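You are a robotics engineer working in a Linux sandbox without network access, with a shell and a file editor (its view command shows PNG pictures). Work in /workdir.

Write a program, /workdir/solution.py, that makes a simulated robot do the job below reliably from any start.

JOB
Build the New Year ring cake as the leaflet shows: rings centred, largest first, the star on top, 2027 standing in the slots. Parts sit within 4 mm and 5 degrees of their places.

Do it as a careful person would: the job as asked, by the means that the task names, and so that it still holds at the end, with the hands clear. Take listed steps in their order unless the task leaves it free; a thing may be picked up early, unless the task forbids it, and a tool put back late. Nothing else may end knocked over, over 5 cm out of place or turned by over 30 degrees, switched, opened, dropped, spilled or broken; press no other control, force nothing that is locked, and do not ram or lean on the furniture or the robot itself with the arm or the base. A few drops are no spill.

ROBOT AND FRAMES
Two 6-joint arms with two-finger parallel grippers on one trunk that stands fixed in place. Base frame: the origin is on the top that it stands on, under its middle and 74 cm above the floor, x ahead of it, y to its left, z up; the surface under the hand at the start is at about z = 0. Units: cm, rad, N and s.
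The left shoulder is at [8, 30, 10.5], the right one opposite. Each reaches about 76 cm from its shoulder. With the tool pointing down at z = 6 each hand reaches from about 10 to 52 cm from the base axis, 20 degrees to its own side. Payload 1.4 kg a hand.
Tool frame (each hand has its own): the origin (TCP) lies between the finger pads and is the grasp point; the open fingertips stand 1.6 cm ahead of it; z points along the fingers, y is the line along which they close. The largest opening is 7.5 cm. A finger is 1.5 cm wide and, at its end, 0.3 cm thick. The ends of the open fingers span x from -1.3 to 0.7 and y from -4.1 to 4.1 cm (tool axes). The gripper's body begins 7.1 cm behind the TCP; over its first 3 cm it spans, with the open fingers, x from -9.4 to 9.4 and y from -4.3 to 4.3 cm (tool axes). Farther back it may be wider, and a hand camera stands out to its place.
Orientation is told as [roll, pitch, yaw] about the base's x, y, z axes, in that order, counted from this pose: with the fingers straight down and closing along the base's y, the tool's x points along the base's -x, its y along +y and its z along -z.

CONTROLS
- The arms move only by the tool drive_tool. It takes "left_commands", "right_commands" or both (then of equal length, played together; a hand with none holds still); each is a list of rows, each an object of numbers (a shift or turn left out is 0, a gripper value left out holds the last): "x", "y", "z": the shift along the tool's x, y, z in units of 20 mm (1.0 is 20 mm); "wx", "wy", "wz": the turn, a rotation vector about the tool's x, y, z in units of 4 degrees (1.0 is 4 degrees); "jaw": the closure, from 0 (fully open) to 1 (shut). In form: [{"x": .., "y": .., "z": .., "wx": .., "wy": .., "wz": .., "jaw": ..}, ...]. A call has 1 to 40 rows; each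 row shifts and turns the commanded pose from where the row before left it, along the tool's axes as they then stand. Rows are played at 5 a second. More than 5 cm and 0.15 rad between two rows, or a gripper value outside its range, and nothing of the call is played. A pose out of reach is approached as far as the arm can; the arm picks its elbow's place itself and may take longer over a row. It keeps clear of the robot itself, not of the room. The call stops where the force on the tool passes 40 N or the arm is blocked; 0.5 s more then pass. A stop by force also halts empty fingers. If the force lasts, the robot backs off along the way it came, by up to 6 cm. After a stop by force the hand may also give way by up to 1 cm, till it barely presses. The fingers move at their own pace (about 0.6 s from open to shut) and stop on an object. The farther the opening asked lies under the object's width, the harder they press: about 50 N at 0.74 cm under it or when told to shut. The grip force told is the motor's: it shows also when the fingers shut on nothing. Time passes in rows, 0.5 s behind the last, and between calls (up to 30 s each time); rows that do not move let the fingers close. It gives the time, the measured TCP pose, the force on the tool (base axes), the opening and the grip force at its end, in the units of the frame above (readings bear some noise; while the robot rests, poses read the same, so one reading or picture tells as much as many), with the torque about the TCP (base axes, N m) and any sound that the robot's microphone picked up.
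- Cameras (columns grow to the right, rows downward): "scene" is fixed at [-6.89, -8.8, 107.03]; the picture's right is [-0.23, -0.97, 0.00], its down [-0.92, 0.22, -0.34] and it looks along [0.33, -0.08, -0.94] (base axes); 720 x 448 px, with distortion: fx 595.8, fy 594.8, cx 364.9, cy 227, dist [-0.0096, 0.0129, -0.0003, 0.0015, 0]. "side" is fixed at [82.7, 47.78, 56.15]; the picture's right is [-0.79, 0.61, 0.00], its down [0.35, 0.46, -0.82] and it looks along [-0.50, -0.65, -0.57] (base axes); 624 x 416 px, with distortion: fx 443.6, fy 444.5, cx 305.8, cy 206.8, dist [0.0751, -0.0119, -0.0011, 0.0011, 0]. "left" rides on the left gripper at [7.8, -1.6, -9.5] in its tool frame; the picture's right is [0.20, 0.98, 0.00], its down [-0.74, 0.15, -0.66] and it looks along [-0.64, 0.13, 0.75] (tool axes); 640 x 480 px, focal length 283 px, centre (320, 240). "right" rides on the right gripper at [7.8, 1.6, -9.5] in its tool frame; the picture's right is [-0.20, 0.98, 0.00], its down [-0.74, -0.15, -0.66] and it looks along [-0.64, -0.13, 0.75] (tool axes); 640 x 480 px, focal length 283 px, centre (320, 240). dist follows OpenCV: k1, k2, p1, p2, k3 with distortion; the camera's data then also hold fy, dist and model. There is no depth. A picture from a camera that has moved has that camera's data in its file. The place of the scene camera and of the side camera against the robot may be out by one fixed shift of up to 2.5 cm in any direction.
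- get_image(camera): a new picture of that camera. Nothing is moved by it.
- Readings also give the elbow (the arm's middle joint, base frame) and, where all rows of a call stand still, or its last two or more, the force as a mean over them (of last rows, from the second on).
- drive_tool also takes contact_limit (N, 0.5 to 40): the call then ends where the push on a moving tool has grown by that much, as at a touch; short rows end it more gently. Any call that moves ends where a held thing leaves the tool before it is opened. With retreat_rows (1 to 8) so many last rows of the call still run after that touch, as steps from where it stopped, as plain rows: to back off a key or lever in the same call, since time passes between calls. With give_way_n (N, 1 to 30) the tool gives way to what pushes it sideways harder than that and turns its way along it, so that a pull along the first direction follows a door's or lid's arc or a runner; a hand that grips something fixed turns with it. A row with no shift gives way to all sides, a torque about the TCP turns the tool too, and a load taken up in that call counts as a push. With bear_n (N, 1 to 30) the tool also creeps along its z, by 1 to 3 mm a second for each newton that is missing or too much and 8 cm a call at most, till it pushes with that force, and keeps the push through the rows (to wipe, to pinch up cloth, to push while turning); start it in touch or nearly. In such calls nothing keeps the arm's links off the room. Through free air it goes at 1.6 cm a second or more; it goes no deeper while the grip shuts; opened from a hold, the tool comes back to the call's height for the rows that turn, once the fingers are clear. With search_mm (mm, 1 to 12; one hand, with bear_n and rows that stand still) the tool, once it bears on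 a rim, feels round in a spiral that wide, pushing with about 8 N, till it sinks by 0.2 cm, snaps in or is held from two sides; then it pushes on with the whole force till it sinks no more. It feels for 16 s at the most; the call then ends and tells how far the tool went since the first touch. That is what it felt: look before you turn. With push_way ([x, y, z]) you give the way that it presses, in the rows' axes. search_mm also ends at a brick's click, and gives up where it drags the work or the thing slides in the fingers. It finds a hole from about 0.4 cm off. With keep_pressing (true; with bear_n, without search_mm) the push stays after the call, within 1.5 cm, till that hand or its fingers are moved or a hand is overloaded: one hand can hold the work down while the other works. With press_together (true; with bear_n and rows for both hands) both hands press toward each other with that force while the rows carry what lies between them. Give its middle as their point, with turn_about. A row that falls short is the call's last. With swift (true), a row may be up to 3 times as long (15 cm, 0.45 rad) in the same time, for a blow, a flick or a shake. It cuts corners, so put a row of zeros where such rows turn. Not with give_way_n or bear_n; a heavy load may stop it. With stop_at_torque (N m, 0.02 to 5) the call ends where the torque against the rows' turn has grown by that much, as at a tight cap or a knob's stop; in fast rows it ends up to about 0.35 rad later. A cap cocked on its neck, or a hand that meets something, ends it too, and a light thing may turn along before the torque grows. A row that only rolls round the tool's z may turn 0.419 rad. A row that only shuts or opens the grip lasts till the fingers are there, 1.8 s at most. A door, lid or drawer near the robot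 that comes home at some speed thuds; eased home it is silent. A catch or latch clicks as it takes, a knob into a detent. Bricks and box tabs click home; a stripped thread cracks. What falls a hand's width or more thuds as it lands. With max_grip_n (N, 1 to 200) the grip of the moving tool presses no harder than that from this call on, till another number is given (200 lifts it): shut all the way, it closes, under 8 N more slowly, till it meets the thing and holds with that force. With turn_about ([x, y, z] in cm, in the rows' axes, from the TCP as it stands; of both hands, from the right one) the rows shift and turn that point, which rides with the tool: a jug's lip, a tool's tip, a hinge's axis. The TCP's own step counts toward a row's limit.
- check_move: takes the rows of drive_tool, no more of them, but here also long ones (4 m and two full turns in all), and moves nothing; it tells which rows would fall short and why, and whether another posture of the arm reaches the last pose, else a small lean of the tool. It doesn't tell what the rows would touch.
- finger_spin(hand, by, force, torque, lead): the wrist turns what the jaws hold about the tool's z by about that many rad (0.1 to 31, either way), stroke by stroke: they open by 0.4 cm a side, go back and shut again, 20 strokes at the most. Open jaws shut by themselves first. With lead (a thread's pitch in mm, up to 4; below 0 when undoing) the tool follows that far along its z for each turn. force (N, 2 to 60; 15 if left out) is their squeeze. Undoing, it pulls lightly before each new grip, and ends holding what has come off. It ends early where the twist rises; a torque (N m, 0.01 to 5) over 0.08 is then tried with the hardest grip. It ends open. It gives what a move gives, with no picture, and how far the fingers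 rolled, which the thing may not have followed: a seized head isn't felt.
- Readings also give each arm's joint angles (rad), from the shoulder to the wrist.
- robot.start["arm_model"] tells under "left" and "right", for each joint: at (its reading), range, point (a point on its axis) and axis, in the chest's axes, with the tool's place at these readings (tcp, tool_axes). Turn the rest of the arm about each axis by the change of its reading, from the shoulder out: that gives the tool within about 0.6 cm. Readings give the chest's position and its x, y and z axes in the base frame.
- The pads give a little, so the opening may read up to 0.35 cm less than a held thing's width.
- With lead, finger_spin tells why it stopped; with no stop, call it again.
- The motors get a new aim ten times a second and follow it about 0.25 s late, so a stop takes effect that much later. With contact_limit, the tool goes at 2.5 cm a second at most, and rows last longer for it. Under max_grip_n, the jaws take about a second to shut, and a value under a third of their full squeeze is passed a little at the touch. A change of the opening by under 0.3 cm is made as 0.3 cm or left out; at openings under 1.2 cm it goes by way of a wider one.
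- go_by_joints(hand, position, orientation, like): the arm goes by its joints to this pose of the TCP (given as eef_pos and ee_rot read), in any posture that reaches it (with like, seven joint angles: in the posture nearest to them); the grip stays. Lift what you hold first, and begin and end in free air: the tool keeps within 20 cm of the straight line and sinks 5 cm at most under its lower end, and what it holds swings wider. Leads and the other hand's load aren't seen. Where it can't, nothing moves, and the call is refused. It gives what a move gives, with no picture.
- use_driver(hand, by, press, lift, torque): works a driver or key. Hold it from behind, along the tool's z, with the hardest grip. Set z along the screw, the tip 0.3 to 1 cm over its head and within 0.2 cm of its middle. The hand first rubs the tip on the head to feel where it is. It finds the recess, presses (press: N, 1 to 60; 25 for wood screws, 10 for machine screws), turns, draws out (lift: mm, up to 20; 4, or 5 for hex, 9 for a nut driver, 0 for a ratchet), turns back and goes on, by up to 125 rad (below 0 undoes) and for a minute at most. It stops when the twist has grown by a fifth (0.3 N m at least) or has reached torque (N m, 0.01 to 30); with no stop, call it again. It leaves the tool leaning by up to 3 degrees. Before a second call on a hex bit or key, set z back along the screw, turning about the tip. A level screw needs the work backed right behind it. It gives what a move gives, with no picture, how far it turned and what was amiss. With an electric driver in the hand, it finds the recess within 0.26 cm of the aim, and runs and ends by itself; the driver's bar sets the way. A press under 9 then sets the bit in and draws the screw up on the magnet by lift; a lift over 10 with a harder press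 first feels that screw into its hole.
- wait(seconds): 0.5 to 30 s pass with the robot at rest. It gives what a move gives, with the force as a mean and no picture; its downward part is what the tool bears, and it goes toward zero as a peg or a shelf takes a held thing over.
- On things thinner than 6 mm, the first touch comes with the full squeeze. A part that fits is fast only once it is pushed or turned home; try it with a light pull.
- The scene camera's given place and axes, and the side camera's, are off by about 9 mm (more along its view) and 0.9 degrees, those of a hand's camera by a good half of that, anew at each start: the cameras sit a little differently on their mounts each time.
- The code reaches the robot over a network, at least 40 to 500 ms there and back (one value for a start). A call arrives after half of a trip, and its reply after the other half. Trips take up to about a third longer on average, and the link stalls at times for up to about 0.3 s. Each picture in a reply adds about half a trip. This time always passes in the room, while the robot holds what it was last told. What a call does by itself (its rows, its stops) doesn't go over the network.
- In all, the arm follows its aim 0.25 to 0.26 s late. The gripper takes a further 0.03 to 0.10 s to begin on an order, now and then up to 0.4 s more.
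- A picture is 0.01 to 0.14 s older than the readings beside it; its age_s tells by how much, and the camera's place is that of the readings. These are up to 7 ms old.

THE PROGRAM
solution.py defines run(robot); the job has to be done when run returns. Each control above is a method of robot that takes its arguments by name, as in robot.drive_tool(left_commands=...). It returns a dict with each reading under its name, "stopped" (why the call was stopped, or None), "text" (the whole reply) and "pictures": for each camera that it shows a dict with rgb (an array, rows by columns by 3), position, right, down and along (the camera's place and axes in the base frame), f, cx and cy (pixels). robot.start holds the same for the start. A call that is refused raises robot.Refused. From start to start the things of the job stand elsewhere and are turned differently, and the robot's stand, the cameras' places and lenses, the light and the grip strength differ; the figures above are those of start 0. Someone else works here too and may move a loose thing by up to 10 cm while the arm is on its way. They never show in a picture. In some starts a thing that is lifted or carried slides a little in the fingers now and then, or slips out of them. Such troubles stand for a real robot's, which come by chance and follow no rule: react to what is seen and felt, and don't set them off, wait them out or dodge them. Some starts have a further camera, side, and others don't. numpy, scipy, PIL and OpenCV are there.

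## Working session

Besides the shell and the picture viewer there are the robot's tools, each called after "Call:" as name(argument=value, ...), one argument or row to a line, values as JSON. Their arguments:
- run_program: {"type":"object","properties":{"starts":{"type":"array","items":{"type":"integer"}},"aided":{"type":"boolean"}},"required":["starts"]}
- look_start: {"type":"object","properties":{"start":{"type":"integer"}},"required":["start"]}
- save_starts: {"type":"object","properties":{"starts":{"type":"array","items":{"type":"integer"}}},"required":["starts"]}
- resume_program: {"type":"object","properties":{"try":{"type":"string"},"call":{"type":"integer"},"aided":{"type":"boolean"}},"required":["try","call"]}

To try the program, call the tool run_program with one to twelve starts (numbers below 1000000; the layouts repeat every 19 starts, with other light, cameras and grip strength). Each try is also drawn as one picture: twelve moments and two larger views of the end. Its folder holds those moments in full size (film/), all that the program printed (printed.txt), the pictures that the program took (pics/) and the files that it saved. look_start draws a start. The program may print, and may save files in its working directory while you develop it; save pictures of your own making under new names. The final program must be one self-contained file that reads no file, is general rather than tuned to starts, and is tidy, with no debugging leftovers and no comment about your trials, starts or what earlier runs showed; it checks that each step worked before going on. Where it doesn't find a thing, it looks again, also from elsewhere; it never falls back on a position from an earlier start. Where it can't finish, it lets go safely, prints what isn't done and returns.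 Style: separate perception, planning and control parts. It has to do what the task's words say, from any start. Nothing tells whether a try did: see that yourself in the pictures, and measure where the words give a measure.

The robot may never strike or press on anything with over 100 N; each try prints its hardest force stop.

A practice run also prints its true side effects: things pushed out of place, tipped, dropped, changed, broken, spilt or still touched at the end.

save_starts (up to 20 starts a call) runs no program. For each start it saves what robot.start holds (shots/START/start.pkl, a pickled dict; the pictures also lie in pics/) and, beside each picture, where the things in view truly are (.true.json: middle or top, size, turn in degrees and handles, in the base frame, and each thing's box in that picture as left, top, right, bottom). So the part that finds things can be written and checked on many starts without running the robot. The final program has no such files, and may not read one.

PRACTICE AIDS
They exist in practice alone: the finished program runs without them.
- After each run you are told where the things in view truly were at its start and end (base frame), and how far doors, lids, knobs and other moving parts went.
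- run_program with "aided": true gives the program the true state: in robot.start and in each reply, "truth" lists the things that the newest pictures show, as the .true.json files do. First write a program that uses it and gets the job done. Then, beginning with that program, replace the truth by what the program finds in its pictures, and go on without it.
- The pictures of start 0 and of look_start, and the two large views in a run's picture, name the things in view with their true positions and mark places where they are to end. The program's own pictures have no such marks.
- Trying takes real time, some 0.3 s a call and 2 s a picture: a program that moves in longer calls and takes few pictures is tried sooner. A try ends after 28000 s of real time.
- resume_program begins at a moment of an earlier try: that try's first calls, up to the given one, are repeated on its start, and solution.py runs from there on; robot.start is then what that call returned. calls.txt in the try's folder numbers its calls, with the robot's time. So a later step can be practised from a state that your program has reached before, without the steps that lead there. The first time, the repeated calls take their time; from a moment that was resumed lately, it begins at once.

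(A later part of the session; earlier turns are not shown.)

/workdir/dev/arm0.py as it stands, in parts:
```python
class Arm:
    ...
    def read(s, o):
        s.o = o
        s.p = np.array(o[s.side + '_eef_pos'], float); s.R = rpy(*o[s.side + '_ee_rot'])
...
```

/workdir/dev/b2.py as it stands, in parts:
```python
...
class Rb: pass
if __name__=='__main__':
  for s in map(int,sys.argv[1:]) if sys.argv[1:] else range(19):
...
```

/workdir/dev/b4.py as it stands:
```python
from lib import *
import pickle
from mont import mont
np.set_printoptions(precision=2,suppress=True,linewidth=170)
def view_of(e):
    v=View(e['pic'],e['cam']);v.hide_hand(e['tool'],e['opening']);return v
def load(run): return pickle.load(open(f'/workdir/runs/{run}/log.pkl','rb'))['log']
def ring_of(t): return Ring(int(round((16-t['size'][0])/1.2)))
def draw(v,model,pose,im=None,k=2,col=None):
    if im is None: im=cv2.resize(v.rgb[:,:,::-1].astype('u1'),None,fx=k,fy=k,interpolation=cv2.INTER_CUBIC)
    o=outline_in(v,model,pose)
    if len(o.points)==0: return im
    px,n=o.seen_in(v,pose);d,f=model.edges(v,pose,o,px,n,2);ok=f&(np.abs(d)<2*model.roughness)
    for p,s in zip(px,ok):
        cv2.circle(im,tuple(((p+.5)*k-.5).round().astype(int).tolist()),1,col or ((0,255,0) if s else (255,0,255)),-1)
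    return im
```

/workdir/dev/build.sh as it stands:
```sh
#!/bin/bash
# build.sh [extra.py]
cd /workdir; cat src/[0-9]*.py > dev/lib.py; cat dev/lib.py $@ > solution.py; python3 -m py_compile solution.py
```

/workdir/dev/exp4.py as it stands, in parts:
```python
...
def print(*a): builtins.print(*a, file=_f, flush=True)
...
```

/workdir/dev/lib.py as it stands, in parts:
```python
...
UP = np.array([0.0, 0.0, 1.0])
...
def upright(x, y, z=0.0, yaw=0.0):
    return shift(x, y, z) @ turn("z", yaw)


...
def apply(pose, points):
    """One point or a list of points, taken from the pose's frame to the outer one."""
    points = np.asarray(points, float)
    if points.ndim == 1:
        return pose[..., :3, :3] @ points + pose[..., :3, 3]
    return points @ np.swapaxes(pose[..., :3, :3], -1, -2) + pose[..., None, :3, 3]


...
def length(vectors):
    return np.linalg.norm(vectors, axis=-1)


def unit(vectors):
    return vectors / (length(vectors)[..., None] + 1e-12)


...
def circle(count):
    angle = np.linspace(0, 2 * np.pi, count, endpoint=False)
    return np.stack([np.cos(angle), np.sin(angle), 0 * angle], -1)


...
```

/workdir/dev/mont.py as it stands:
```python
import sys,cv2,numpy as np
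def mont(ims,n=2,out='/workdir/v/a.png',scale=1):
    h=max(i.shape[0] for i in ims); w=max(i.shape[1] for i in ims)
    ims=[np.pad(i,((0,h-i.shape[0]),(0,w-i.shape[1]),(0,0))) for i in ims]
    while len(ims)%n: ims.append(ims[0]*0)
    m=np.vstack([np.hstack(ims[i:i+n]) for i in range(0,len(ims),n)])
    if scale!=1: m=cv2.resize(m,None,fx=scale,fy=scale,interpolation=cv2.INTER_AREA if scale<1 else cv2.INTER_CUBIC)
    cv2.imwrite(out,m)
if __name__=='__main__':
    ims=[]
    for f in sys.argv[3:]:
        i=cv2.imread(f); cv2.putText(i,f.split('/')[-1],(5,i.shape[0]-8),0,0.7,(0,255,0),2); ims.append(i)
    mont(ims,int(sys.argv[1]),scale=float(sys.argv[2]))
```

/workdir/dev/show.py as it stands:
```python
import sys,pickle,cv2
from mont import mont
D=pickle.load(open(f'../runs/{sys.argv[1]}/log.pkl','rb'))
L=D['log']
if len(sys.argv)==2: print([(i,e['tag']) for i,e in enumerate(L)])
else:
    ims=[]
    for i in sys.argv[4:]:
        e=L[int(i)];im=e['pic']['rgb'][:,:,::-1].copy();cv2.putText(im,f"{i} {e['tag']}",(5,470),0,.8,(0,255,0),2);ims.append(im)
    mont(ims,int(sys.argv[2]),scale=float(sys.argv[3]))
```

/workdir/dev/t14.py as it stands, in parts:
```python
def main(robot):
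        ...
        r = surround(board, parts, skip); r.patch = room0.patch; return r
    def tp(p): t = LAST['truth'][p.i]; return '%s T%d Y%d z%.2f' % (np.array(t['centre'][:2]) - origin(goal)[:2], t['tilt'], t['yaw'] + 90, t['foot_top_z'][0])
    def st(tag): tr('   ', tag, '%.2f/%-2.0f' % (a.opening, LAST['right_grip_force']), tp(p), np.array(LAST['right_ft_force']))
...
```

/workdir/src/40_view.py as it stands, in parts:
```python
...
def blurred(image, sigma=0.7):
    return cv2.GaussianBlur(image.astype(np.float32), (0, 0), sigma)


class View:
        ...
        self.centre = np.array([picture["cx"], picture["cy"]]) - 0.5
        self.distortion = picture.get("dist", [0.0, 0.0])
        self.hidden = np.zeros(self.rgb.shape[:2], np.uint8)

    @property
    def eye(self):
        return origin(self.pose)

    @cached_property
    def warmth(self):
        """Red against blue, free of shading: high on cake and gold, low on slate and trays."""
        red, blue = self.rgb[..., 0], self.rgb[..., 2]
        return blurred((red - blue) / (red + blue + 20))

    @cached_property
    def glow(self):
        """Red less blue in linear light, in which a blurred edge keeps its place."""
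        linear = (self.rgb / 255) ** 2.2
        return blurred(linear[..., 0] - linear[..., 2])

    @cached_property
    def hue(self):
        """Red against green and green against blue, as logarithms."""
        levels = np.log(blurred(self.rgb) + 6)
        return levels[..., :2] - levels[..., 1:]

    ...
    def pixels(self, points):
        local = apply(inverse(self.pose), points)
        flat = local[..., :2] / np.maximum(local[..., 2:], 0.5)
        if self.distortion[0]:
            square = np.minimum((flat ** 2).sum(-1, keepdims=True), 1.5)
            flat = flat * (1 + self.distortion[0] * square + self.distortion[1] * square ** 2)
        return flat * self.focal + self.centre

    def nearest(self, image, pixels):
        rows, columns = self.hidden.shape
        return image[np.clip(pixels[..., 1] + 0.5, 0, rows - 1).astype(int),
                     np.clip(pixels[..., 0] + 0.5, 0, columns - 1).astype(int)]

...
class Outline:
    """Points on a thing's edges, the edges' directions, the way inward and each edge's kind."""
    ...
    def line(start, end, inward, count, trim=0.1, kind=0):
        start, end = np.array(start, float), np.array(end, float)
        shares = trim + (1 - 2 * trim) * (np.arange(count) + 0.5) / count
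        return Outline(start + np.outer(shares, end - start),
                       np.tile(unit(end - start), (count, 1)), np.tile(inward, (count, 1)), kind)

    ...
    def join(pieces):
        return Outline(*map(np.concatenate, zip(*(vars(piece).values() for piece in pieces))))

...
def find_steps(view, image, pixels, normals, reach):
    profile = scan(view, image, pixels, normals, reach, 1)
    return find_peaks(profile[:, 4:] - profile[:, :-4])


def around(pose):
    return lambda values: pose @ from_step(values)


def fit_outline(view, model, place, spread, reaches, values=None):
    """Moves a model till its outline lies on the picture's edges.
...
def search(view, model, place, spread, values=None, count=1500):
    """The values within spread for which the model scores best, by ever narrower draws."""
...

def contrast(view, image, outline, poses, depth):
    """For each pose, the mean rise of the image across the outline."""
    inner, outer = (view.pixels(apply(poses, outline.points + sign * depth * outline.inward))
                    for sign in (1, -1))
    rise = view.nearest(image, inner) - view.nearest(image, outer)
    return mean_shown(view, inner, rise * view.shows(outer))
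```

```bash
cd /workdir && cat runs/023_start5/trace.txt | cut -c1-150; cat runs/023_start16/trace.txt | grep -v -e view -e before -e near -e ' at' | cut -c1-150
```

```text
cal 0.9893617021276596 [ 8.16  1.01 -9.51] [1.0, 0.84, 0.91, 0.86, 0.97, 0.91, 1.0, 0.86, 0.92] [0.35 0.29] [-0.01 -0.01  0.75  0.72  0.45 -3.15]
    view 7.51/0  [0. 0.] T0 Y2 z0.40 [-7.7 -4.4 -3.1]
the star cost 2.6 pitch 0.2 width 4.4
    before 6.40/0  [0. 0.] T0 Y2 z0.40 [3.  2.1 0.7]
    near 6.40/0  [0. 0.] T0 Y2 z0.40 [ 1.7  1.4 -2.2]
    at 6.40/0  [0. 0.] T0 Y2 z0.40 [-0.4 -0.5 -1.2]
    shut 4.24/12 [0.  0.1] T2 Y2 z0.40 [-0.5 -0.2  0.1]
    shut 4.24/12 [0.  0.1] T2 Y2 z0.40 [-0.3 -1.2  0.1]
    up 4.24/12 [0. 0.] T1 Y2 z3.20 [ 0.6  0.4 -1.6]
    over 4.24/13 [-0.1  0. ] T1 Y2 z3.30 [-1.1 -1.2 -2.3]
    hover 4.24/13 [-0.1  0. ] T2 Y2 z1.50 [-3.5 -4.5 -2.7]
    low 4.24/12 [0. 0.] T1 Y2 z0.40 [-0.3  0.2  3.5]
    low 4.24/12 [0. 0.] T1 Y2 z0.40 [-0.8 -0.8 -0.6]
    open 6.43/0  [0. 0.] T0 Y2 z0.40 [-0.5  0.7 -0.5]
    placed 6.43/0  [0. 0.] T0 Y2 z0.40 [ 1.2  0.4 -2.5]
    view 7.51/0  [-9.45 -4.95] T0 Y4 z0.80 [ 1.2  0.4 -1.3]
the figure 2 for slot 1 cost 2.8 pitch 0.1 width 3.1
    before 4.40/0  [-9.45 -4.95] T0 Y4 z0.80 [ 0.5  0.1 -3.7]
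    near 4.40/0  [-9.45 -4.95] T0 Y4 z0.80 [-3.1 -2.2 -1.9]
    at 4.40/0  [-9.45 -4.95] T0 Y4 z0.80 [ 1.   1.6 -3.4]
    shut 3.13/12 [-9.55 -4.85] T0 Y4 z0.80 [ 0.4  0.6 -0.7]
    shut 3.13/12 [-9.45 -4.85] T0 Y4 z0.80 [ 0.8  0.7 -0.1]
    up 3.13/12 [-9.55 -4.85] T0 Y4 z3.70 [-0.6 -0.7 -2.9]
    over 3.13/12 [-0.05  0.25] T0 Y0 z3.80 [-3.6 -2.1 -1. ]
    hover 3.13/12 [-0.05  0.15] T0 Y0 z2.30 [-7.9 -2.8 -2.3]
    low 3.13/12 [-0.05  0.05] T2 Y0 z1.20 [ 1.1 -0.3  5.4]
    low 3.13/12 [-0.05  0.05] T2 Y0 z1.20 [1.  1.2 8. ]
    open 4.43/0  [0.05 0.15] T0 Y0 z1.20 [-0.5 -0.1  4.5]
    placed 4.43/0  [0.05 0.15] T0 Y0 z1.20 [-0.4  0.  -2.7]
    view 7.51/0  [ -8.75 -12.05] T0 Y4 z0.80 [ 1.2 -2.4  1.1]
the figure 0 for slot 2 cost 3.8 pitch 0.1 width 0.8
    before 2.62/0  [ -8.75 -12.05] T0 Y4 z0.80 [-2.1 -1.4 -3.8]
    near 2.62/0  [ -8.75 -12.05] T0 Y4 z0.80 [-2.2  1.2 -2.1]
    at 2.62/0  [ -8.75 -12.05] T0 Y4 z0.80 [-2.5  1.6 -1.7]
    shut 0.73/48 [ -8.75 -12.05] T0 Y4 z0.80 [-1.3  0.2  0.3]
    shut 0.73/48 [ -8.65 -12.05] T0 Y4 z0.80 [ 0.9  0.  -0.1]
    up 0.73/48 [ -8.75 -11.95] T0 Y4 z3.80 [-0.3 -1.  -2.8]
    over 0.73/48 [-0.25 -0.05] T1 Y0 z3.60 [ 2.1 -1.   2. ]
    hover 0.73/48 [ 0.05 -0.05] T0 Y0 z2.20 [-1.9  0.2 -2.7]
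    low 0.73/48 [ 0.05 -0.05] T0 Y0 z1.20 [ 2.9 -1.1  6.9]
    low 0.73/48 [0.15 0.05] T0 Y0 z1.20 [ 0.6 -0.2  6.9]
    open 2.62/0  [0.15 0.05] T0 Y0 z1.20 [-0.2 -0.4  4.2]
    placed 2.62/0  [0.15 0.05] T0 Y0 z1.20 [-0.4  0.6 -2.5]
    view 7.48/0  [-9.15 -1.05] T0 Y4 z0.80 [ 3.6 -0.7  1.5]
the figure 2 for slot 3 cost 3.5 pitch 0.0 width 0.8
    before 2.59/0  [-9.15 -1.05] T0 Y4 z0.80 [ 3.7  1.  -0.7]
    near 2.59/0  [-9.15 -1.05] T0 Y4 z0.80 [-0.4  1.6 -2.2]
    at 2.59/0  [-9.15 -1.05] T0 Y4 z0.80 [ 0.4 -0.5  3.4]
    shut 0.78/11 [-9.25 -1.05] T0 Y4 z0.80 [ 2.  -0.7  1.3]
    shut 0.78/12 [-9.25 -1.05] T0 Y4 z0.80 [ 2.5 -0.9  2.8]
    up 0.78/12 [-9.25 -1.05] T0 Y4 z3.60 [ 0.7  0.5 -2.6]
    over 0.78/12 [-0.15  0.15] T0 Y0 z3.90 [-4.3 -0.9 -2.2]
    hover 0.78/12 [-0.15  0.15] T0 Y0 z2.30 [ 0.8 -0.5 -2.5]
    low 0.78/12 [-0.25  0.05] T1 Y0 z1.90 [ 4.   1.5 12.8]
    low 0.78/12 [-0.25  0.05] T1 Y0 z1.90 [ 2.9  1.7 16.4]
    open 2.59/0  [-0.15  0.05] T2 Y0 z1.90 [-0.4  0.7  4. ]
    placed 2.59/0  [2.55 0.05] T99 Y0 z1.20 [-3.8 -1.7 -2.8]
    view 7.45/0  [-9.95 15.65] T0 Y3 z0.80 [ 0.1 -0.1  2.4]
the figure 7 for slot 4 cost 3.0 pitch 0.1 width 3.4
    before 4.64/0  [-9.95 15.65] T0 Y3 z0.80 [ 0.5 -1.8 -4. ]
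    near 4.64/0  [-9.95 15.65] T0 Y3 z0.80 [-0.8 -1.3 -1.2]
    at 4.64/0  [-9.95 15.65] T0 Y3 z0.80 [-0.6  0.  -2. ]
    shut 3.35/13 [-9.95 15.75] T0 Y3 z0.80 [ 0.   0.9 -0.3]
    shut 3.35/13 [-9.95 15.75] T0 Y3 z0.80 [-0.4  1.5 -0.1]
    up 3.35/13 [-9.85 15.65] T0 Y3 z3.70 [-0.3  0.  -3.2]
    over 3.35/13 [-0.15  0.05] T1 Y-1 z3.80 [ 1.1 -0.2  1.2]
    hover 3.35/13 [0.05 0.15] T1 Y-1 z2.50 [-4.2  0.4 -1.6]
    low 3.35/14 [-0.05  0.05] T1 Y-1 z1.80 [ 3.2 -1.1  9.7]
    low 3.38/14 [-0.05 -0.05] T3 Y0 z1.70 [-1.1 -0.4 10.3]
    open 4.67/0  [-0.15 -0.45] T12 Y0 z1.20 [1.4 0.  4.1]
    placed 4.67/0  [-0.05 -0.45] T12 Y0 z1.20 [ 3.2 -0.5  0. ]
    end 7.45/0  [-10.3  -7.8] T12 Y0 z1.20 [ 5.2 -1.8  2.9]
cal 0.9468085106382979 [ 8.06  2.12 -9.67] [0.84, 0.76, 0.91, 0.84, 0.89, 0.92, 1.0, 0.84, 0.99] [ 0.92 -0.05] [-0.13 -0.06  1.13  1.48 -0.51 -1.75]
the star cost 2.8 pitch 0.2 width 4.4
    shut 4.26/12 [ 0.  -0.1] T1 Y0 z0.40 [-0.5 -1.  -0.6]
    shut 4.26/12 [ 0.  -0.1] T1 Y0 z0.40 [ 0.9 -0.3 -0.2]
    up 4.26/12 [ 0.  -0.1] T1 Y0 z3.20 [-2.2 -3.6 -4.5]
    over 4.26/12 [ 0.  -0.1] T1 Y0 z3.60 [ 0.2 -2.  -0.6]
    hover 4.26/11 [ 0.  -0.1] T0 Y0 z1.70 [ 1.1 -0.4 -2. ]
    low 4.26/12 [ 0.  -0.2] T1 Y0 z0.40 [0.8 0.6 4.2]
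    low 4.26/12 [ 0.  -0.2] T0 Y0 z0.40 [-1.4 -1.3  0.8]
    open 6.35/0  [ 0.  -0.1] T0 Y0 z0.40 [-1.5 -1.5  0.4]
    placed 6.35/0  [ 0.  -0.1] T0 Y0 z0.40 [ 0.3 -1.9 -4. ]
the figure 2 for slot 1 cost 2.7 pitch 0.1 width 3.1
    shut 3.15/11 [-6.25 -3.75] T0 Y1 z0.80 [0.6 0.4 2.6]
    shut 3.15/11 [-6.25 -3.75] T0 Y1 z0.80 [-0.6  0.1  3.7]
    up 3.15/11 [-6.35 -3.85] T0 Y1 z3.60 [ 0.6  1.2 -3.5]
    over 3.15/10 [-0.05  0.05] T0 Y0 z4.20 [2.6 2.1 2.9]
    hover 3.15/10 [0.05 0.05] T0 Y0 z2.30 [-4.1 -3.4 -4.1]
    low 3.15/11 [0.05 0.05] T0 Y0 z1.20 [0.4 0.5 5.9]
    low 3.15/11 [0.05 0.05] T0 Y0 z1.20 [1.5 1.3 8.5]
    open 4.45/0  [0.05 0.15] T0 Y0 z1.20 [1.3 1.3 1.4]
    placed 4.45/0  [0.05 0.15] T0 Y0 z1.20 [ 0.8 -1.4 -2.4]
the figure 0 for slot 2 cost 3.5 pitch 0.0 width 0.8
    shut 0.74/41 [ -5.95 -10.85] T1 Y1 z0.80 [-1.5 -0.8  0.1]
    shut 0.74/41 [ -5.95 -10.85] T1 Y1 z0.80 [-2.7 -0.6  0.5]
    up 0.72/41 [ -5.85 -10.85] T0 Y1 z3.80 [-0.8  0.3 -4.8]
    over 0.72/40 [-0.05 -0.15] T1 Y-1 z4.00 [-2.1 -2.9 -0.7]
    hover 0.72/40 [-0.15 -0.15] T1 Y0 z2.00 [-3.4 -2.  -1.7]
    low 0.72/41 [ 0.05 -0.05] T1 Y0 z1.20 [-0.9  0.5  3.5]
    low 0.72/40 [ 0.05 -0.05] T0 Y0 z1.20 [5.1 3.  5.1]
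    open 2.62/0  [ 0.05 -0.05] T0 Y-1 z1.20 [2.4 1.  1.6]
    placed 2.62/0  [ 0.05 -0.05] T0 Y-1 z1.20 [-3.  -2.1 -2.7]
the figure 2 for slot 3 cost 3.3 pitch 0.0 width 0.8
    shut 0.78/9  [-6.25  0.05] T0 Y1 z0.80 [0.8 1.3 1.3]
    shut 0.78/10 [-6.25  0.05] T0 Y1 z0.80 [0.7 1.3 2.2]
    up 0.78/9  [-6.15  0.05] T0 Y1 z3.80 [ 1.1  0.5 -3.8]
    over 0.78/10 [-0.05  0.05] T0 Y0 z4.00 [-4.9 -0.7 -2.4]
    hover 0.78/9  [-0.15 -0.05] T0 Y0 z2.30 [ 0.3 -0.3  2.5]
    low 0.78/10 [-0.05  0.05] T0 Y0 z1.20 [2.6 1.4 4.6]
    low 0.78/10 [-0.05  0.05] T0 Y0 z1.20 [0.6 0.8 6. ]
    open 2.58/0  [-0.05  0.05] T0 Y0 z1.20 [ 0.6 -0.1  1.1]
    placed 2.58/0  [-0.05  0.05] T0 Y0 z1.20 [-3.4  0.  -2.3]
the figure 7 for slot 4 cost 3.0 pitch 0.1 width 3.4
    shut 3.38/10 [-6.55 16.95] T0 Y1 z0.80 [-1.1  0.5  0.3]
    shut 3.38/10 [-6.55 16.95] T0 Y1 z0.80 [-0.9 -0.1  0.7]
    up 3.38/10 [-6.65 16.85] T0 Y1 z3.80 [-0.4 -1.2 -4. ]
    over 3.38/10 [-0.25  0.05] T1 Y0 z4.20 [ 1.6 -0.3 -0.5]
    hover 3.38/10 [-0.25  0.05] T1 Y0 z2.40 [2.5 0.3 0.7]
    low 3.36/10 [-0.25  0.15] T1 Y0 z1.90 [2.8 0.2 8.8]
    low 3.36/10 [-0.15  0.15] T2 Y0 z1.90 [ 0.  -0.3  8.9]
    open 4.66/0  [ 2.95 -0.45] T98 Y-10 z1.20 [-0.8  0.2  0.1]
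    placed 4.66/0  [ 2.95 -0.45] T98 Y-10 z1.20 [ 3.5 -0.8 -2. ]
    end 7.46/0  [-7.3 -7.8] T98 Y-10 z1.20 [ 4.3 -0.5  3.2]
```

```bash
cd /workdir/dev && python3 show.py 023_start5 | tr -d "'" && python3 show.py 023_start5 3 0.8 10 11 14 20 21 24 27 28 29
```

```text
[(0, park), (1, cal), (2, cal), (3, cal), (4, cal), (5, cal), (6, cal), (7, cal), (8, cal), (9, cal), (10, view), (11, before), (12, near), (13, at), (14, shut), (15, up), (16, over), (17, hover), (18, low), (19, low), (20, placed), (21, view), (22, before), (23, near), (24, at), (25, shut), (26, up), (27, over), (28, hover), (29, low), (30, low), (31, placed), (32, view), (33, before), (34, near), (35, at), (36, shut), (37, up), (38, over), (39, hover), (40, low), (41, low), (42, placed), (43, view), (44, before), (45, near), (46, at), (47, shut), (48, up), (49, over), (50, hover), (51, low), (52, low), (53, placed), (54, view), (55, before), (56, near), (57, at), (58, shut), (59, up), (60, over), (61, hover), (62, low), (63, low), (64, placed), (65, end)]
```

View /workdir/v/a.png

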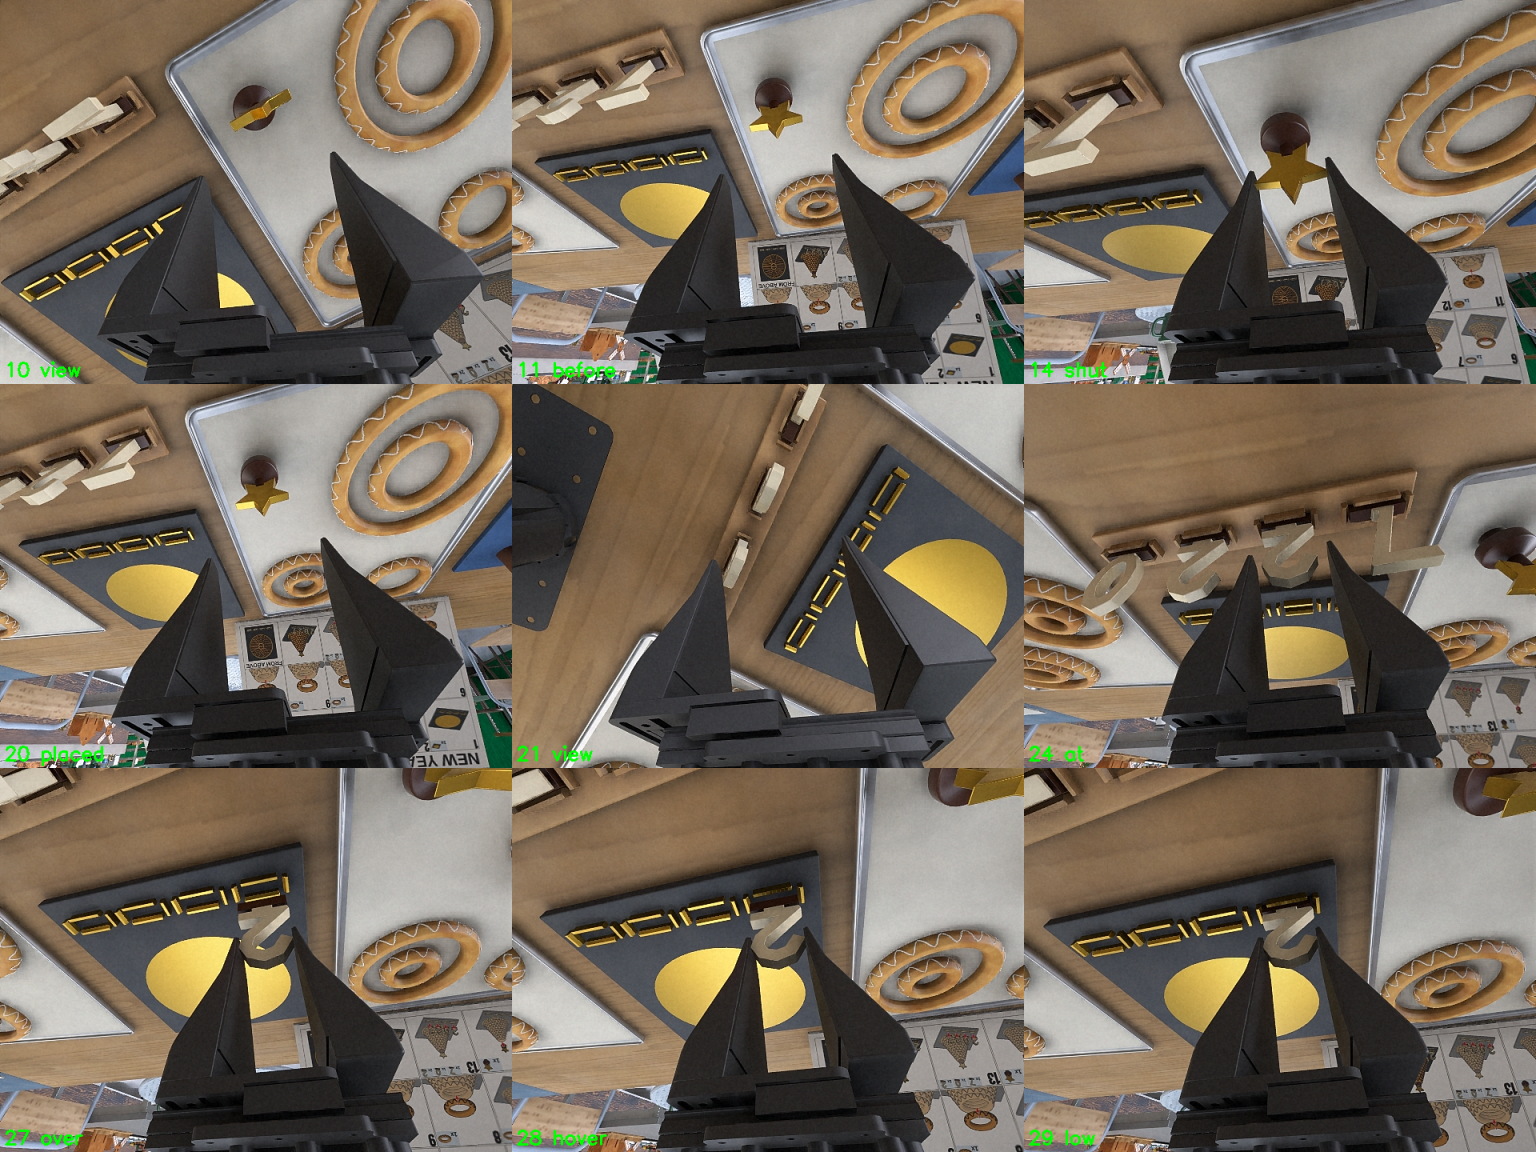

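```bash
cd /workdir/dev && cat > crop.py <<'E'
import sys,pickle,cv2
from mont import mont
ims=[]
for a in sys.argv[3:]:
    run,idx=a.split(':'); L=pickle.load(open(f'../runs/{run}/log.pkl','rb'))['log']
    for i in idx.split(','):
        e=L[int(i)];im=e['pic']['rgb'][40:300,190:470,::-1].copy();k=float(sys.argv[2]);im=cv2.resize(im,None,fx=k,fy=k,interpolation=cv2.INTER_CUBIC);cv2.putText(im,f"{i} {e['tag']}",(5,20),0,.7,(0,255,0),2);ims.append(im)
mont(ims,int(sys.argv[1]))
E
python3 crop.py 3 1.8 023_start5:44,45,47,50,51,42
```

```text
(no output)
```

View /workdir/v/a.png

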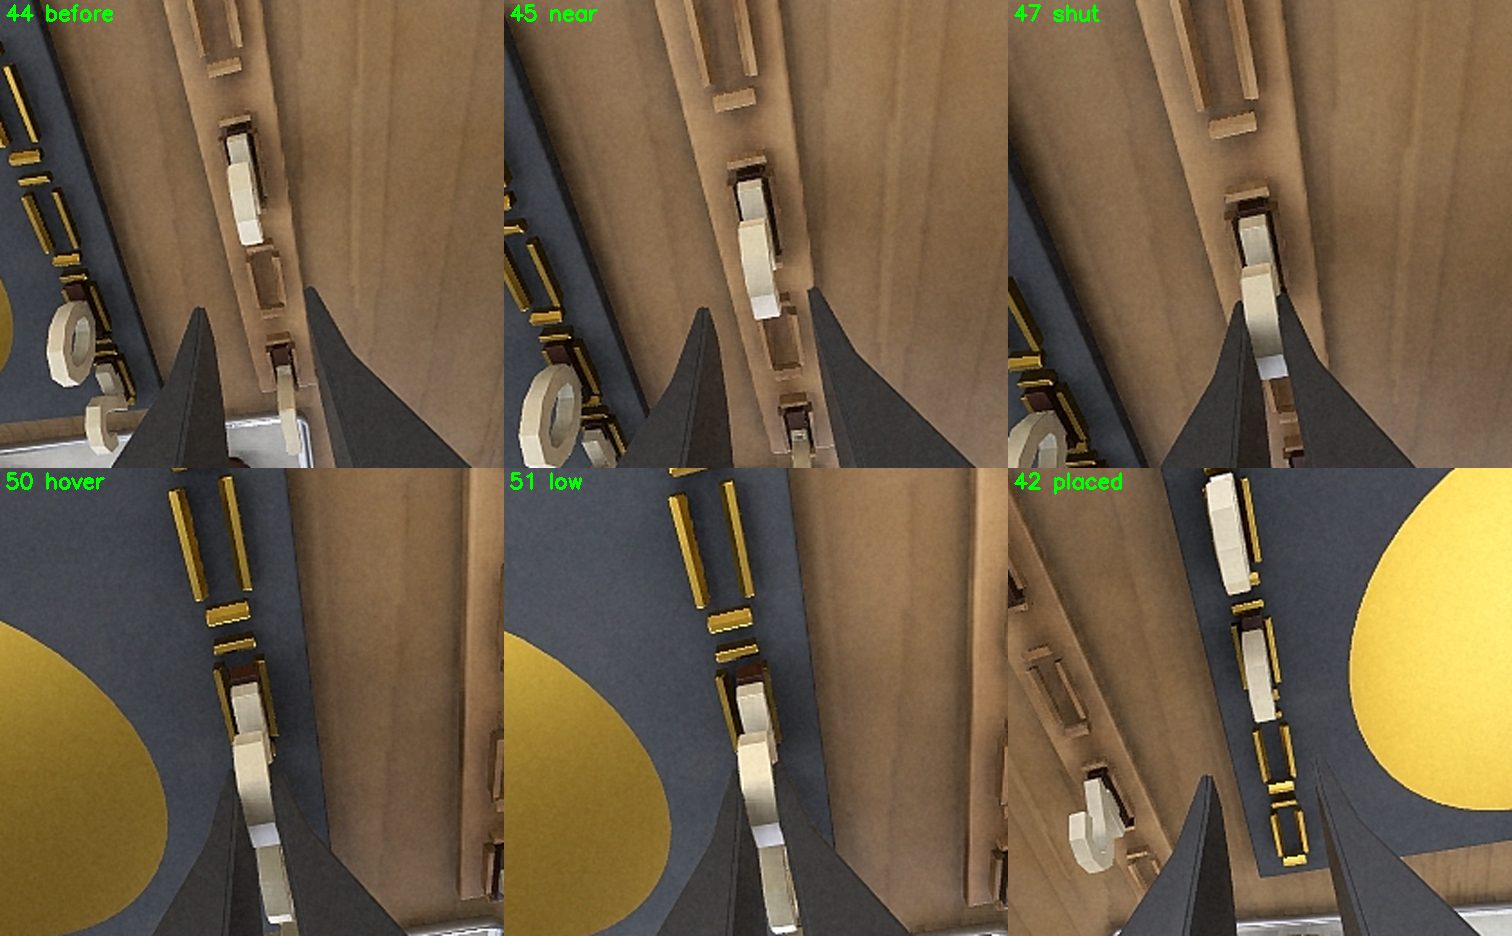

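```bash
cd /workdir && cat > src/46_solid.py <<'E'
# ======================================================================================
# Perception: the star and the figures
# ======================================================================================

NOTHING, CREAM, CHOCOLATE, GOLD = range(4)


def slab(corners, thickness):
    """The corners of an upright plate, from (right, up) pairs as seen from its front."""
    return np.array([(x, -right, up) for x in (-thickness / 2, thickness / 2)
                     for right, up in corners])


def stroke(one_side, other_side, thickness=0.8):
    pairs = list(zip(one_side, other_side))
    return [slab([*a, *b], thickness) for a, b in zip(pairs, pairs[1:])]


def bar(left, right, bottom, top, thickness=0.8):
    return slab(itertools.product((left, right), (bottom, top)), thickness)


def turned(*profile):
    """The corners of a round body, from (radius, height) pairs."""
    return np.vstack([circle(20) * radius + height * UP for radius, height in profile])


def star_pieces():
    rim = circle(10)[:, [1, 0]] * np.tile([[2.3], [1.07]], (5, 1)) + (0, 4.6)
    points = [slab([(0, 4.6), rim[k - 1], rim[k], rim[k + 1]], 0.7) for k in range(0, 10, 2)]
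    stand = [turned((0.9, 0.0), (0.9, 1.0)), turned((1.7, 1.0), (1.7, 1.8), (0.4, 2.45)),
             turned((0.35, 2.4), (0.35, 3.6))]
    return [(piece, GOLD) for piece in points] + [(piece, CHOCOLATE) for piece in stand]


def figure_pieces(digit):
    if digit == "0":
        right, up = np.sin(np.arange(11) * np.pi / 5), np.cos(np.arange(11) * np.pi / 5)
        strokes = stroke(zip(1.77 * right, 3.42 + 2.42 * up), zip(0.95 * right, 3.42 + 1.6 * up))
    elif digit == "2":
        strokes = stroke([(-1.65, 4.27), (-1.05, 5.27), (0, 5.72), (1.05, 5.27), (1.48, 4.42),
                          (1.28, 3.52), (-0.9, 1.25)],
                         [(-1.0, 3.94), (-0.55, 4.67), (0, 4.92), (0.45, 4.77), (0.65, 4.37),
                          (0.55, 3.87), (-1.7, 1.52)]) + [bar(-1.7, 1.58, 1.17, 1.97)]
    else:
        strokes = stroke([(1.68, 5.72), (-0.25, 0.92)], [(0.85, 5.72), (-0.98, 0.92)])
        strokes.append(bar(-1.7, 1.68, 5.02, 5.8))
    return ([(piece, CREAM) for piece in strokes + [bar(-0.65, 0.65, 0.88, 1.25)]]
            + [(bar(-1.7, 1.7, 0.0, 0.9), CHOCOLATE)])


class SolidModel:
    """The edges between the materials of a body that is made of convex pieces."""

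    roughness = 0.5

    def __init__(self, pieces, lowest=0.0, step=0.22):
        self.pieces = [corners for corners, _ in pieces]
        self.materials = np.array([material for _, material in pieces] + [NOTHING])
        self.hulls = [ConvexHull(corners) for corners in self.pieces]
        samples = []
        for hull, material in zip(self.hulls, self.materials):
            normals = hull.equations[:, :3]
            for (face, corner), other in np.ndenumerate(hull.neighbors):
                if face < other and normals[face] @ normals[other] < 0.9999:
                    start, end = hull.points[np.delete(hull.simplices[face], corner)]
                    count = int(np.ceil(length(end - start) / step))
                    inward = -unit(normals[face] + normals[other])
                    samples.append((Outline.line(start, end, inward, count, 0.0, material),
                                    np.tile(normals[[face, other]], (count, 1, 1))))
        edges = Outline.join([edge for edge, _ in samples])
        high = edges.points[:, 2] >= lowest
        self.all_edges = edges[high]
        self.normals = np.vstack([normals for _, normals in samples])[high]

    def first_hit(self, eye, points):
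        """On the rays through the points: the first material, and how far before the point."""
        rays = unit(points - eye)
        depths = []
        for hull in self.hulls:
            slope = rays @ hull.equations[:, :3].T + 1e-12
            crossing = -(hull.equations @ np.r_[eye, 1]) / slope
            enters = np.where(slope < 0, crossing, 0).max(1)
            leaves = np.where(slope > 0, crossing, np.inf).min(1)
            depths.append(np.where(enters < leaves, enters, np.inf))
        depths.append(np.full(len(points), 1e6))
        return self.materials[np.argmin(depths, 0)], length(points - eye) - np.min(depths, 0)

    def outline(self, eye):
        facing = (self.normals * (eye - self.all_edges.points)[:, None]).sum(-1) > 0
        rim = self.all_edges[facing.any(1)]
        across = unit(np.cross(rim.along, eye - rim.points))
        rim.inward = across * np.sign((across * rim.inward).sum(1))[:, None]
        _, before = self.first_hit(eye, rim.points)
        inner, outer = (self.first_hit(eye, rim.points + depth * rim.inward)[0]
                        for depth in (0.04, -0.04))
        farther = self.first_hit(eye, rim.points - 0.2 * rim.inward)[0]
        return rim[(before < 0.05) & (inner == rim.kind) & (outer != inner) & (farther == outer)]

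    @staticmethod
    def features(view, kinds):
        images = {CREAM: view.blue, CHOCOLATE: view.darkness, GOLD: view.golden}
        return [(kinds == kind, image) for kind, image in images.items() if (kinds == kind).any()]

    def edges(self, view, pose, outline, pixels, normals, reach):
        offsets, rise = np.zeros((2, len(pixels)))
        for chosen, image in self.features(view, outline.kind):
            offsets[chosen], rise[chosen] = find_steps(view, image, pixels[chosen],
                                                       normals[chosen], reach)
        return offsets, rise > 0.1

    def score(self, view, outline, poses):
        return sum(chosen.mean() * contrast(view, image, outline[chosen], poses, 0.18, 0.5)
                   for chosen, image in self.features(view, outline.kind))


E
python3 - <<'E'
s=open('/workdir/src/40_view.py').read()
s=s.replace('''    @cached_property
    def icing(self):''','''    @cached_property
    def darkness(self):
        return -np.log(blurred(self.rgb[..., 1], 0.6) + 20)

    @cached_property
    def golden(self):
        return self.hue[..., 1] - 0.5 * self.hue[..., 0]

    @cached_property
    def icing(self):''')
s=s.replace('''def contrast(view, image, outline, poses, depth):
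    """For each pose, the mean rise of the image across the outline."""''','''def contrast(view, image, outline, poses, depth, limit=np.inf):
    """For each pose, the mean rise of the image across the outline."""''')
s=s.replace("rise = view.nearest(image, inner) - view.nearest(image, outer)","rise = np.clip(view.nearest(image, inner) - view.nearest(image, outer), -limit, limit)")
open('/workdir/src/40_view.py','w').write(s)
E
dev/build.sh; cd dev; cat > b15.py <<'E'
from b4 import *
import sys,time
M={'star':SolidModel(star_pieces()),**{k:SolidModel(figure_pieces(d),0.75) for k,d in (('two','2'),('zero','0'),('seven','7'))}}
def model_of(t): return [m for k,m in M.items() if k in t['name']][0]
def tpose(t): return upright(*t['centre'][:2],t['foot_top_z'][0],np.radians(t['yaw']+90))
if __name__=='__main__':
  ims=[]
  for a in sys.argv[1:]:
    run,idx=a.split(':');L=load(run)
    for i in idx.split(','):
        e=L[int(i)];v=view_of(e);t=e['truth'][e['part']];m=model_of(t);P=tpose(t);t0=time.time()
        sp=[.5,.5,.2,.02,.02,.1]
        x=search(v,m,around(P),sp);f=fit_outline(v,m,around(P),sp,(5,3,2,2),x)
        print(i,e['tag'],'%.2f/%d'%(f.share,f.count),f.values[:3],np.degrees(f.values[3:]),'%.2fs'%(time.time()-t0))
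        k=4;im=draw(v,m,f.pose,k=k);c=(v.pixels(apply(P,3*UP))*k).astype(int);c=np.clip(c,250,np.array(im.shape[1::-1])-250)
        im=im[c[1]-250:c[1]+250,c[0]-190:c[0]+190].copy();cv2.putText(im,f"{i} {e['tag']}",(5,20),0,.7,(0,255,0),2);ims.append(im)
  mont(ims,4)
E
python3 b15.py 023_start5:11,14,22,28,33,50,55,61
```

```text
Traceback (most recent call last):
  File "/workdir/dev/b15.py", line 3, in <module>
    M={'star':SolidModel(star_pieces()),**{k:SolidModel(figure_pieces(d),0.75) for k,d in (('two','2'),('zero','0'),('seven','7'))}}
                                             ~~~~~~~~~~^^^^^^^^^^^^^^^^^^^^^^^
  File "/workdir/dev/lib.py", line 904, in __init__
    self.hulls = [ConvexHull(corners) for corners in self.pieces]
                  ~~~~~~~~~~^^^^^^^^^
  File "scipy/spatial/_qhull.pyx", line 2492, in scipy.spatial._qhull.ConvexHull.__init__
  File "scipy/spatial/_qhull.pyx", line 356, in scipy.spatial._qhull._Qhull.__init__
scipy.spatial._qhull.QhullError: QH6013 qhull input error: input is less than 3-dimensional since all points have the same x coordinate -0.4

While executing:  | qhull i Qt
Options selected for Qhull 2020.2.r 2020/08/31:
  run-id 902630995  incidence  Qtriangulate  _pre-merge  _zero-centrum
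  _max-width 3.3  Error-roundoff 2.7e-15  _one-merge 1.9e-14
  _near-inside 9.6e-14  Visible-distance 5.5e-15  U-max-coplanar 5.5e-15
  Width-outside 1.1e-14  _wide-facet 3.3e-14  _maxoutside 2.2e-14
```

View /workdir/v/a.png

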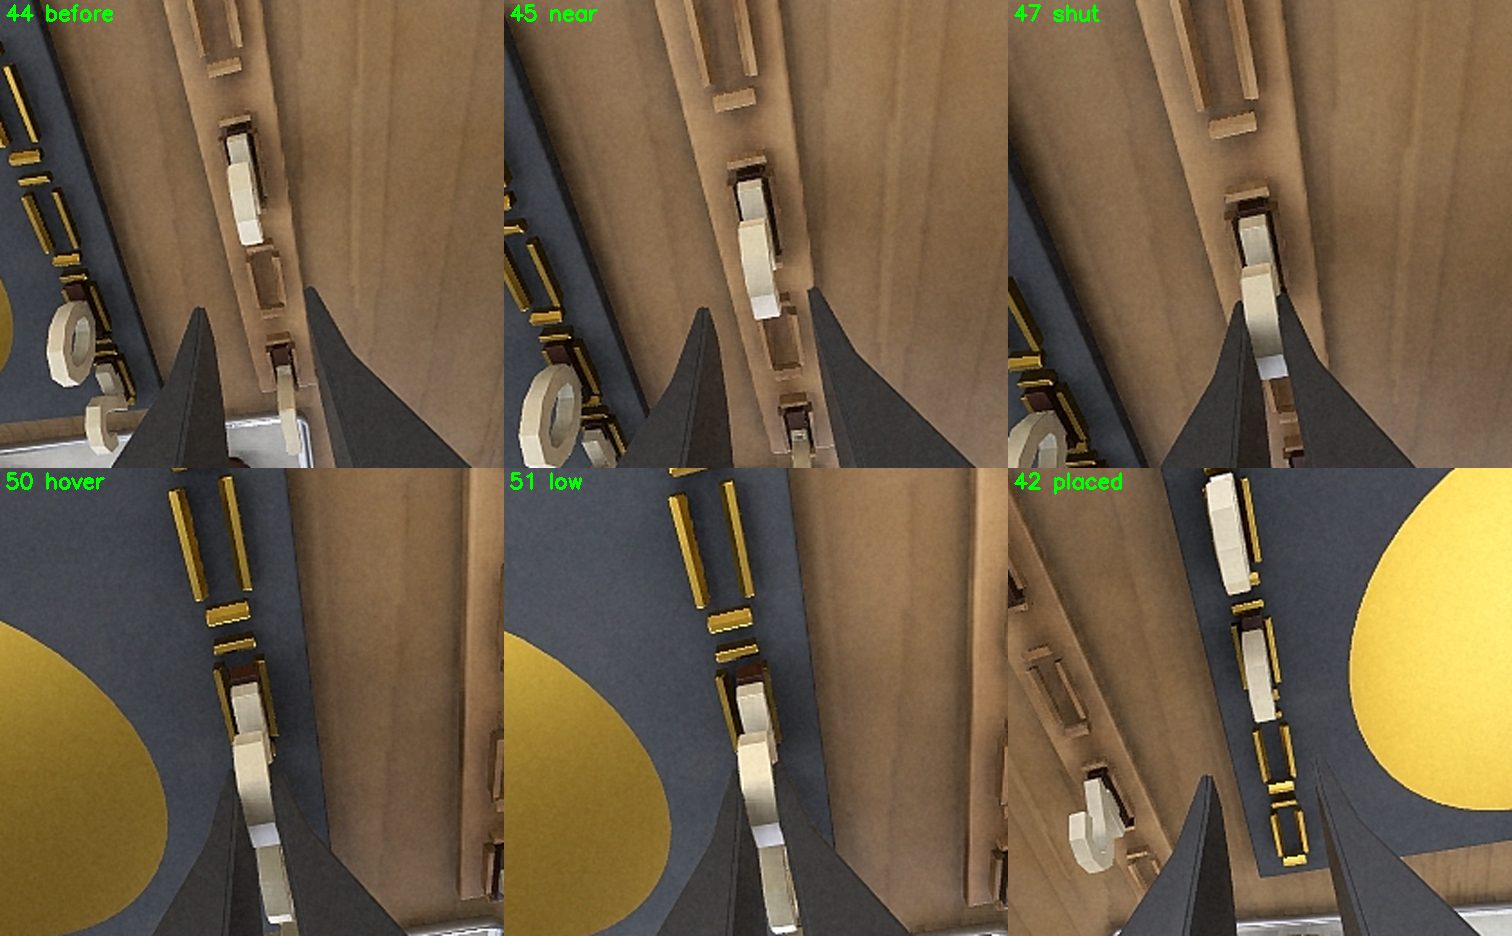

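```bash
cd /workdir && python3 - <<'E'
s=open('/workdir/src/46_solid.py').read()
s=s.replace('''    return np.array([(x, -right, up) for x in (-thickness / 2, thickness / 2)
                     for right, up in corners])''','''    return np.array([(x, -right, up) for right, up in corners
                     for x in (-thickness / 2, thickness / 2)])''')
open('/workdir/src/46_solid.py','w').write(s)
E
dev/build.sh; cd dev; rm ../v/a.png; python3 b15.py 023_start5:11,14,22,28,33,50,55,61
```

```text
11 before 0.78/113 [ 0.09  0.03 -0.05] [ 0.4  -0.58  1.21] 0.12s
14 shut 0.80/106 [ 0.12 -0.07 -0.04] [-0.85  0.09  1.14] 0.11s
22 before 0.85/72 [-0.29  0.05  0.31] [ 0.42  0.21 -0.37] 0.21s
28 hover 0.74/65 [-0.06 -0.07 -0.01] [-0.15 -0.47 -1.43] 0.12s
33 before 0.93/160 [-0.01  0.31 -0.02] [-0.08  0.24 -0.49] 0.11s
50 hover 0.72/28 [-0.05 -0.35  0.14] [-0.16  0.03  0.78] 0.15s
55 before 0.72/73 [-0.14  0.07  0.19] [-0.02 -0.39  0.02] 0.13s
61 hover 0.65/55 [-0.32 -0.01  0.11] [ 0.65 -0.35  0.06] 0.09s
```

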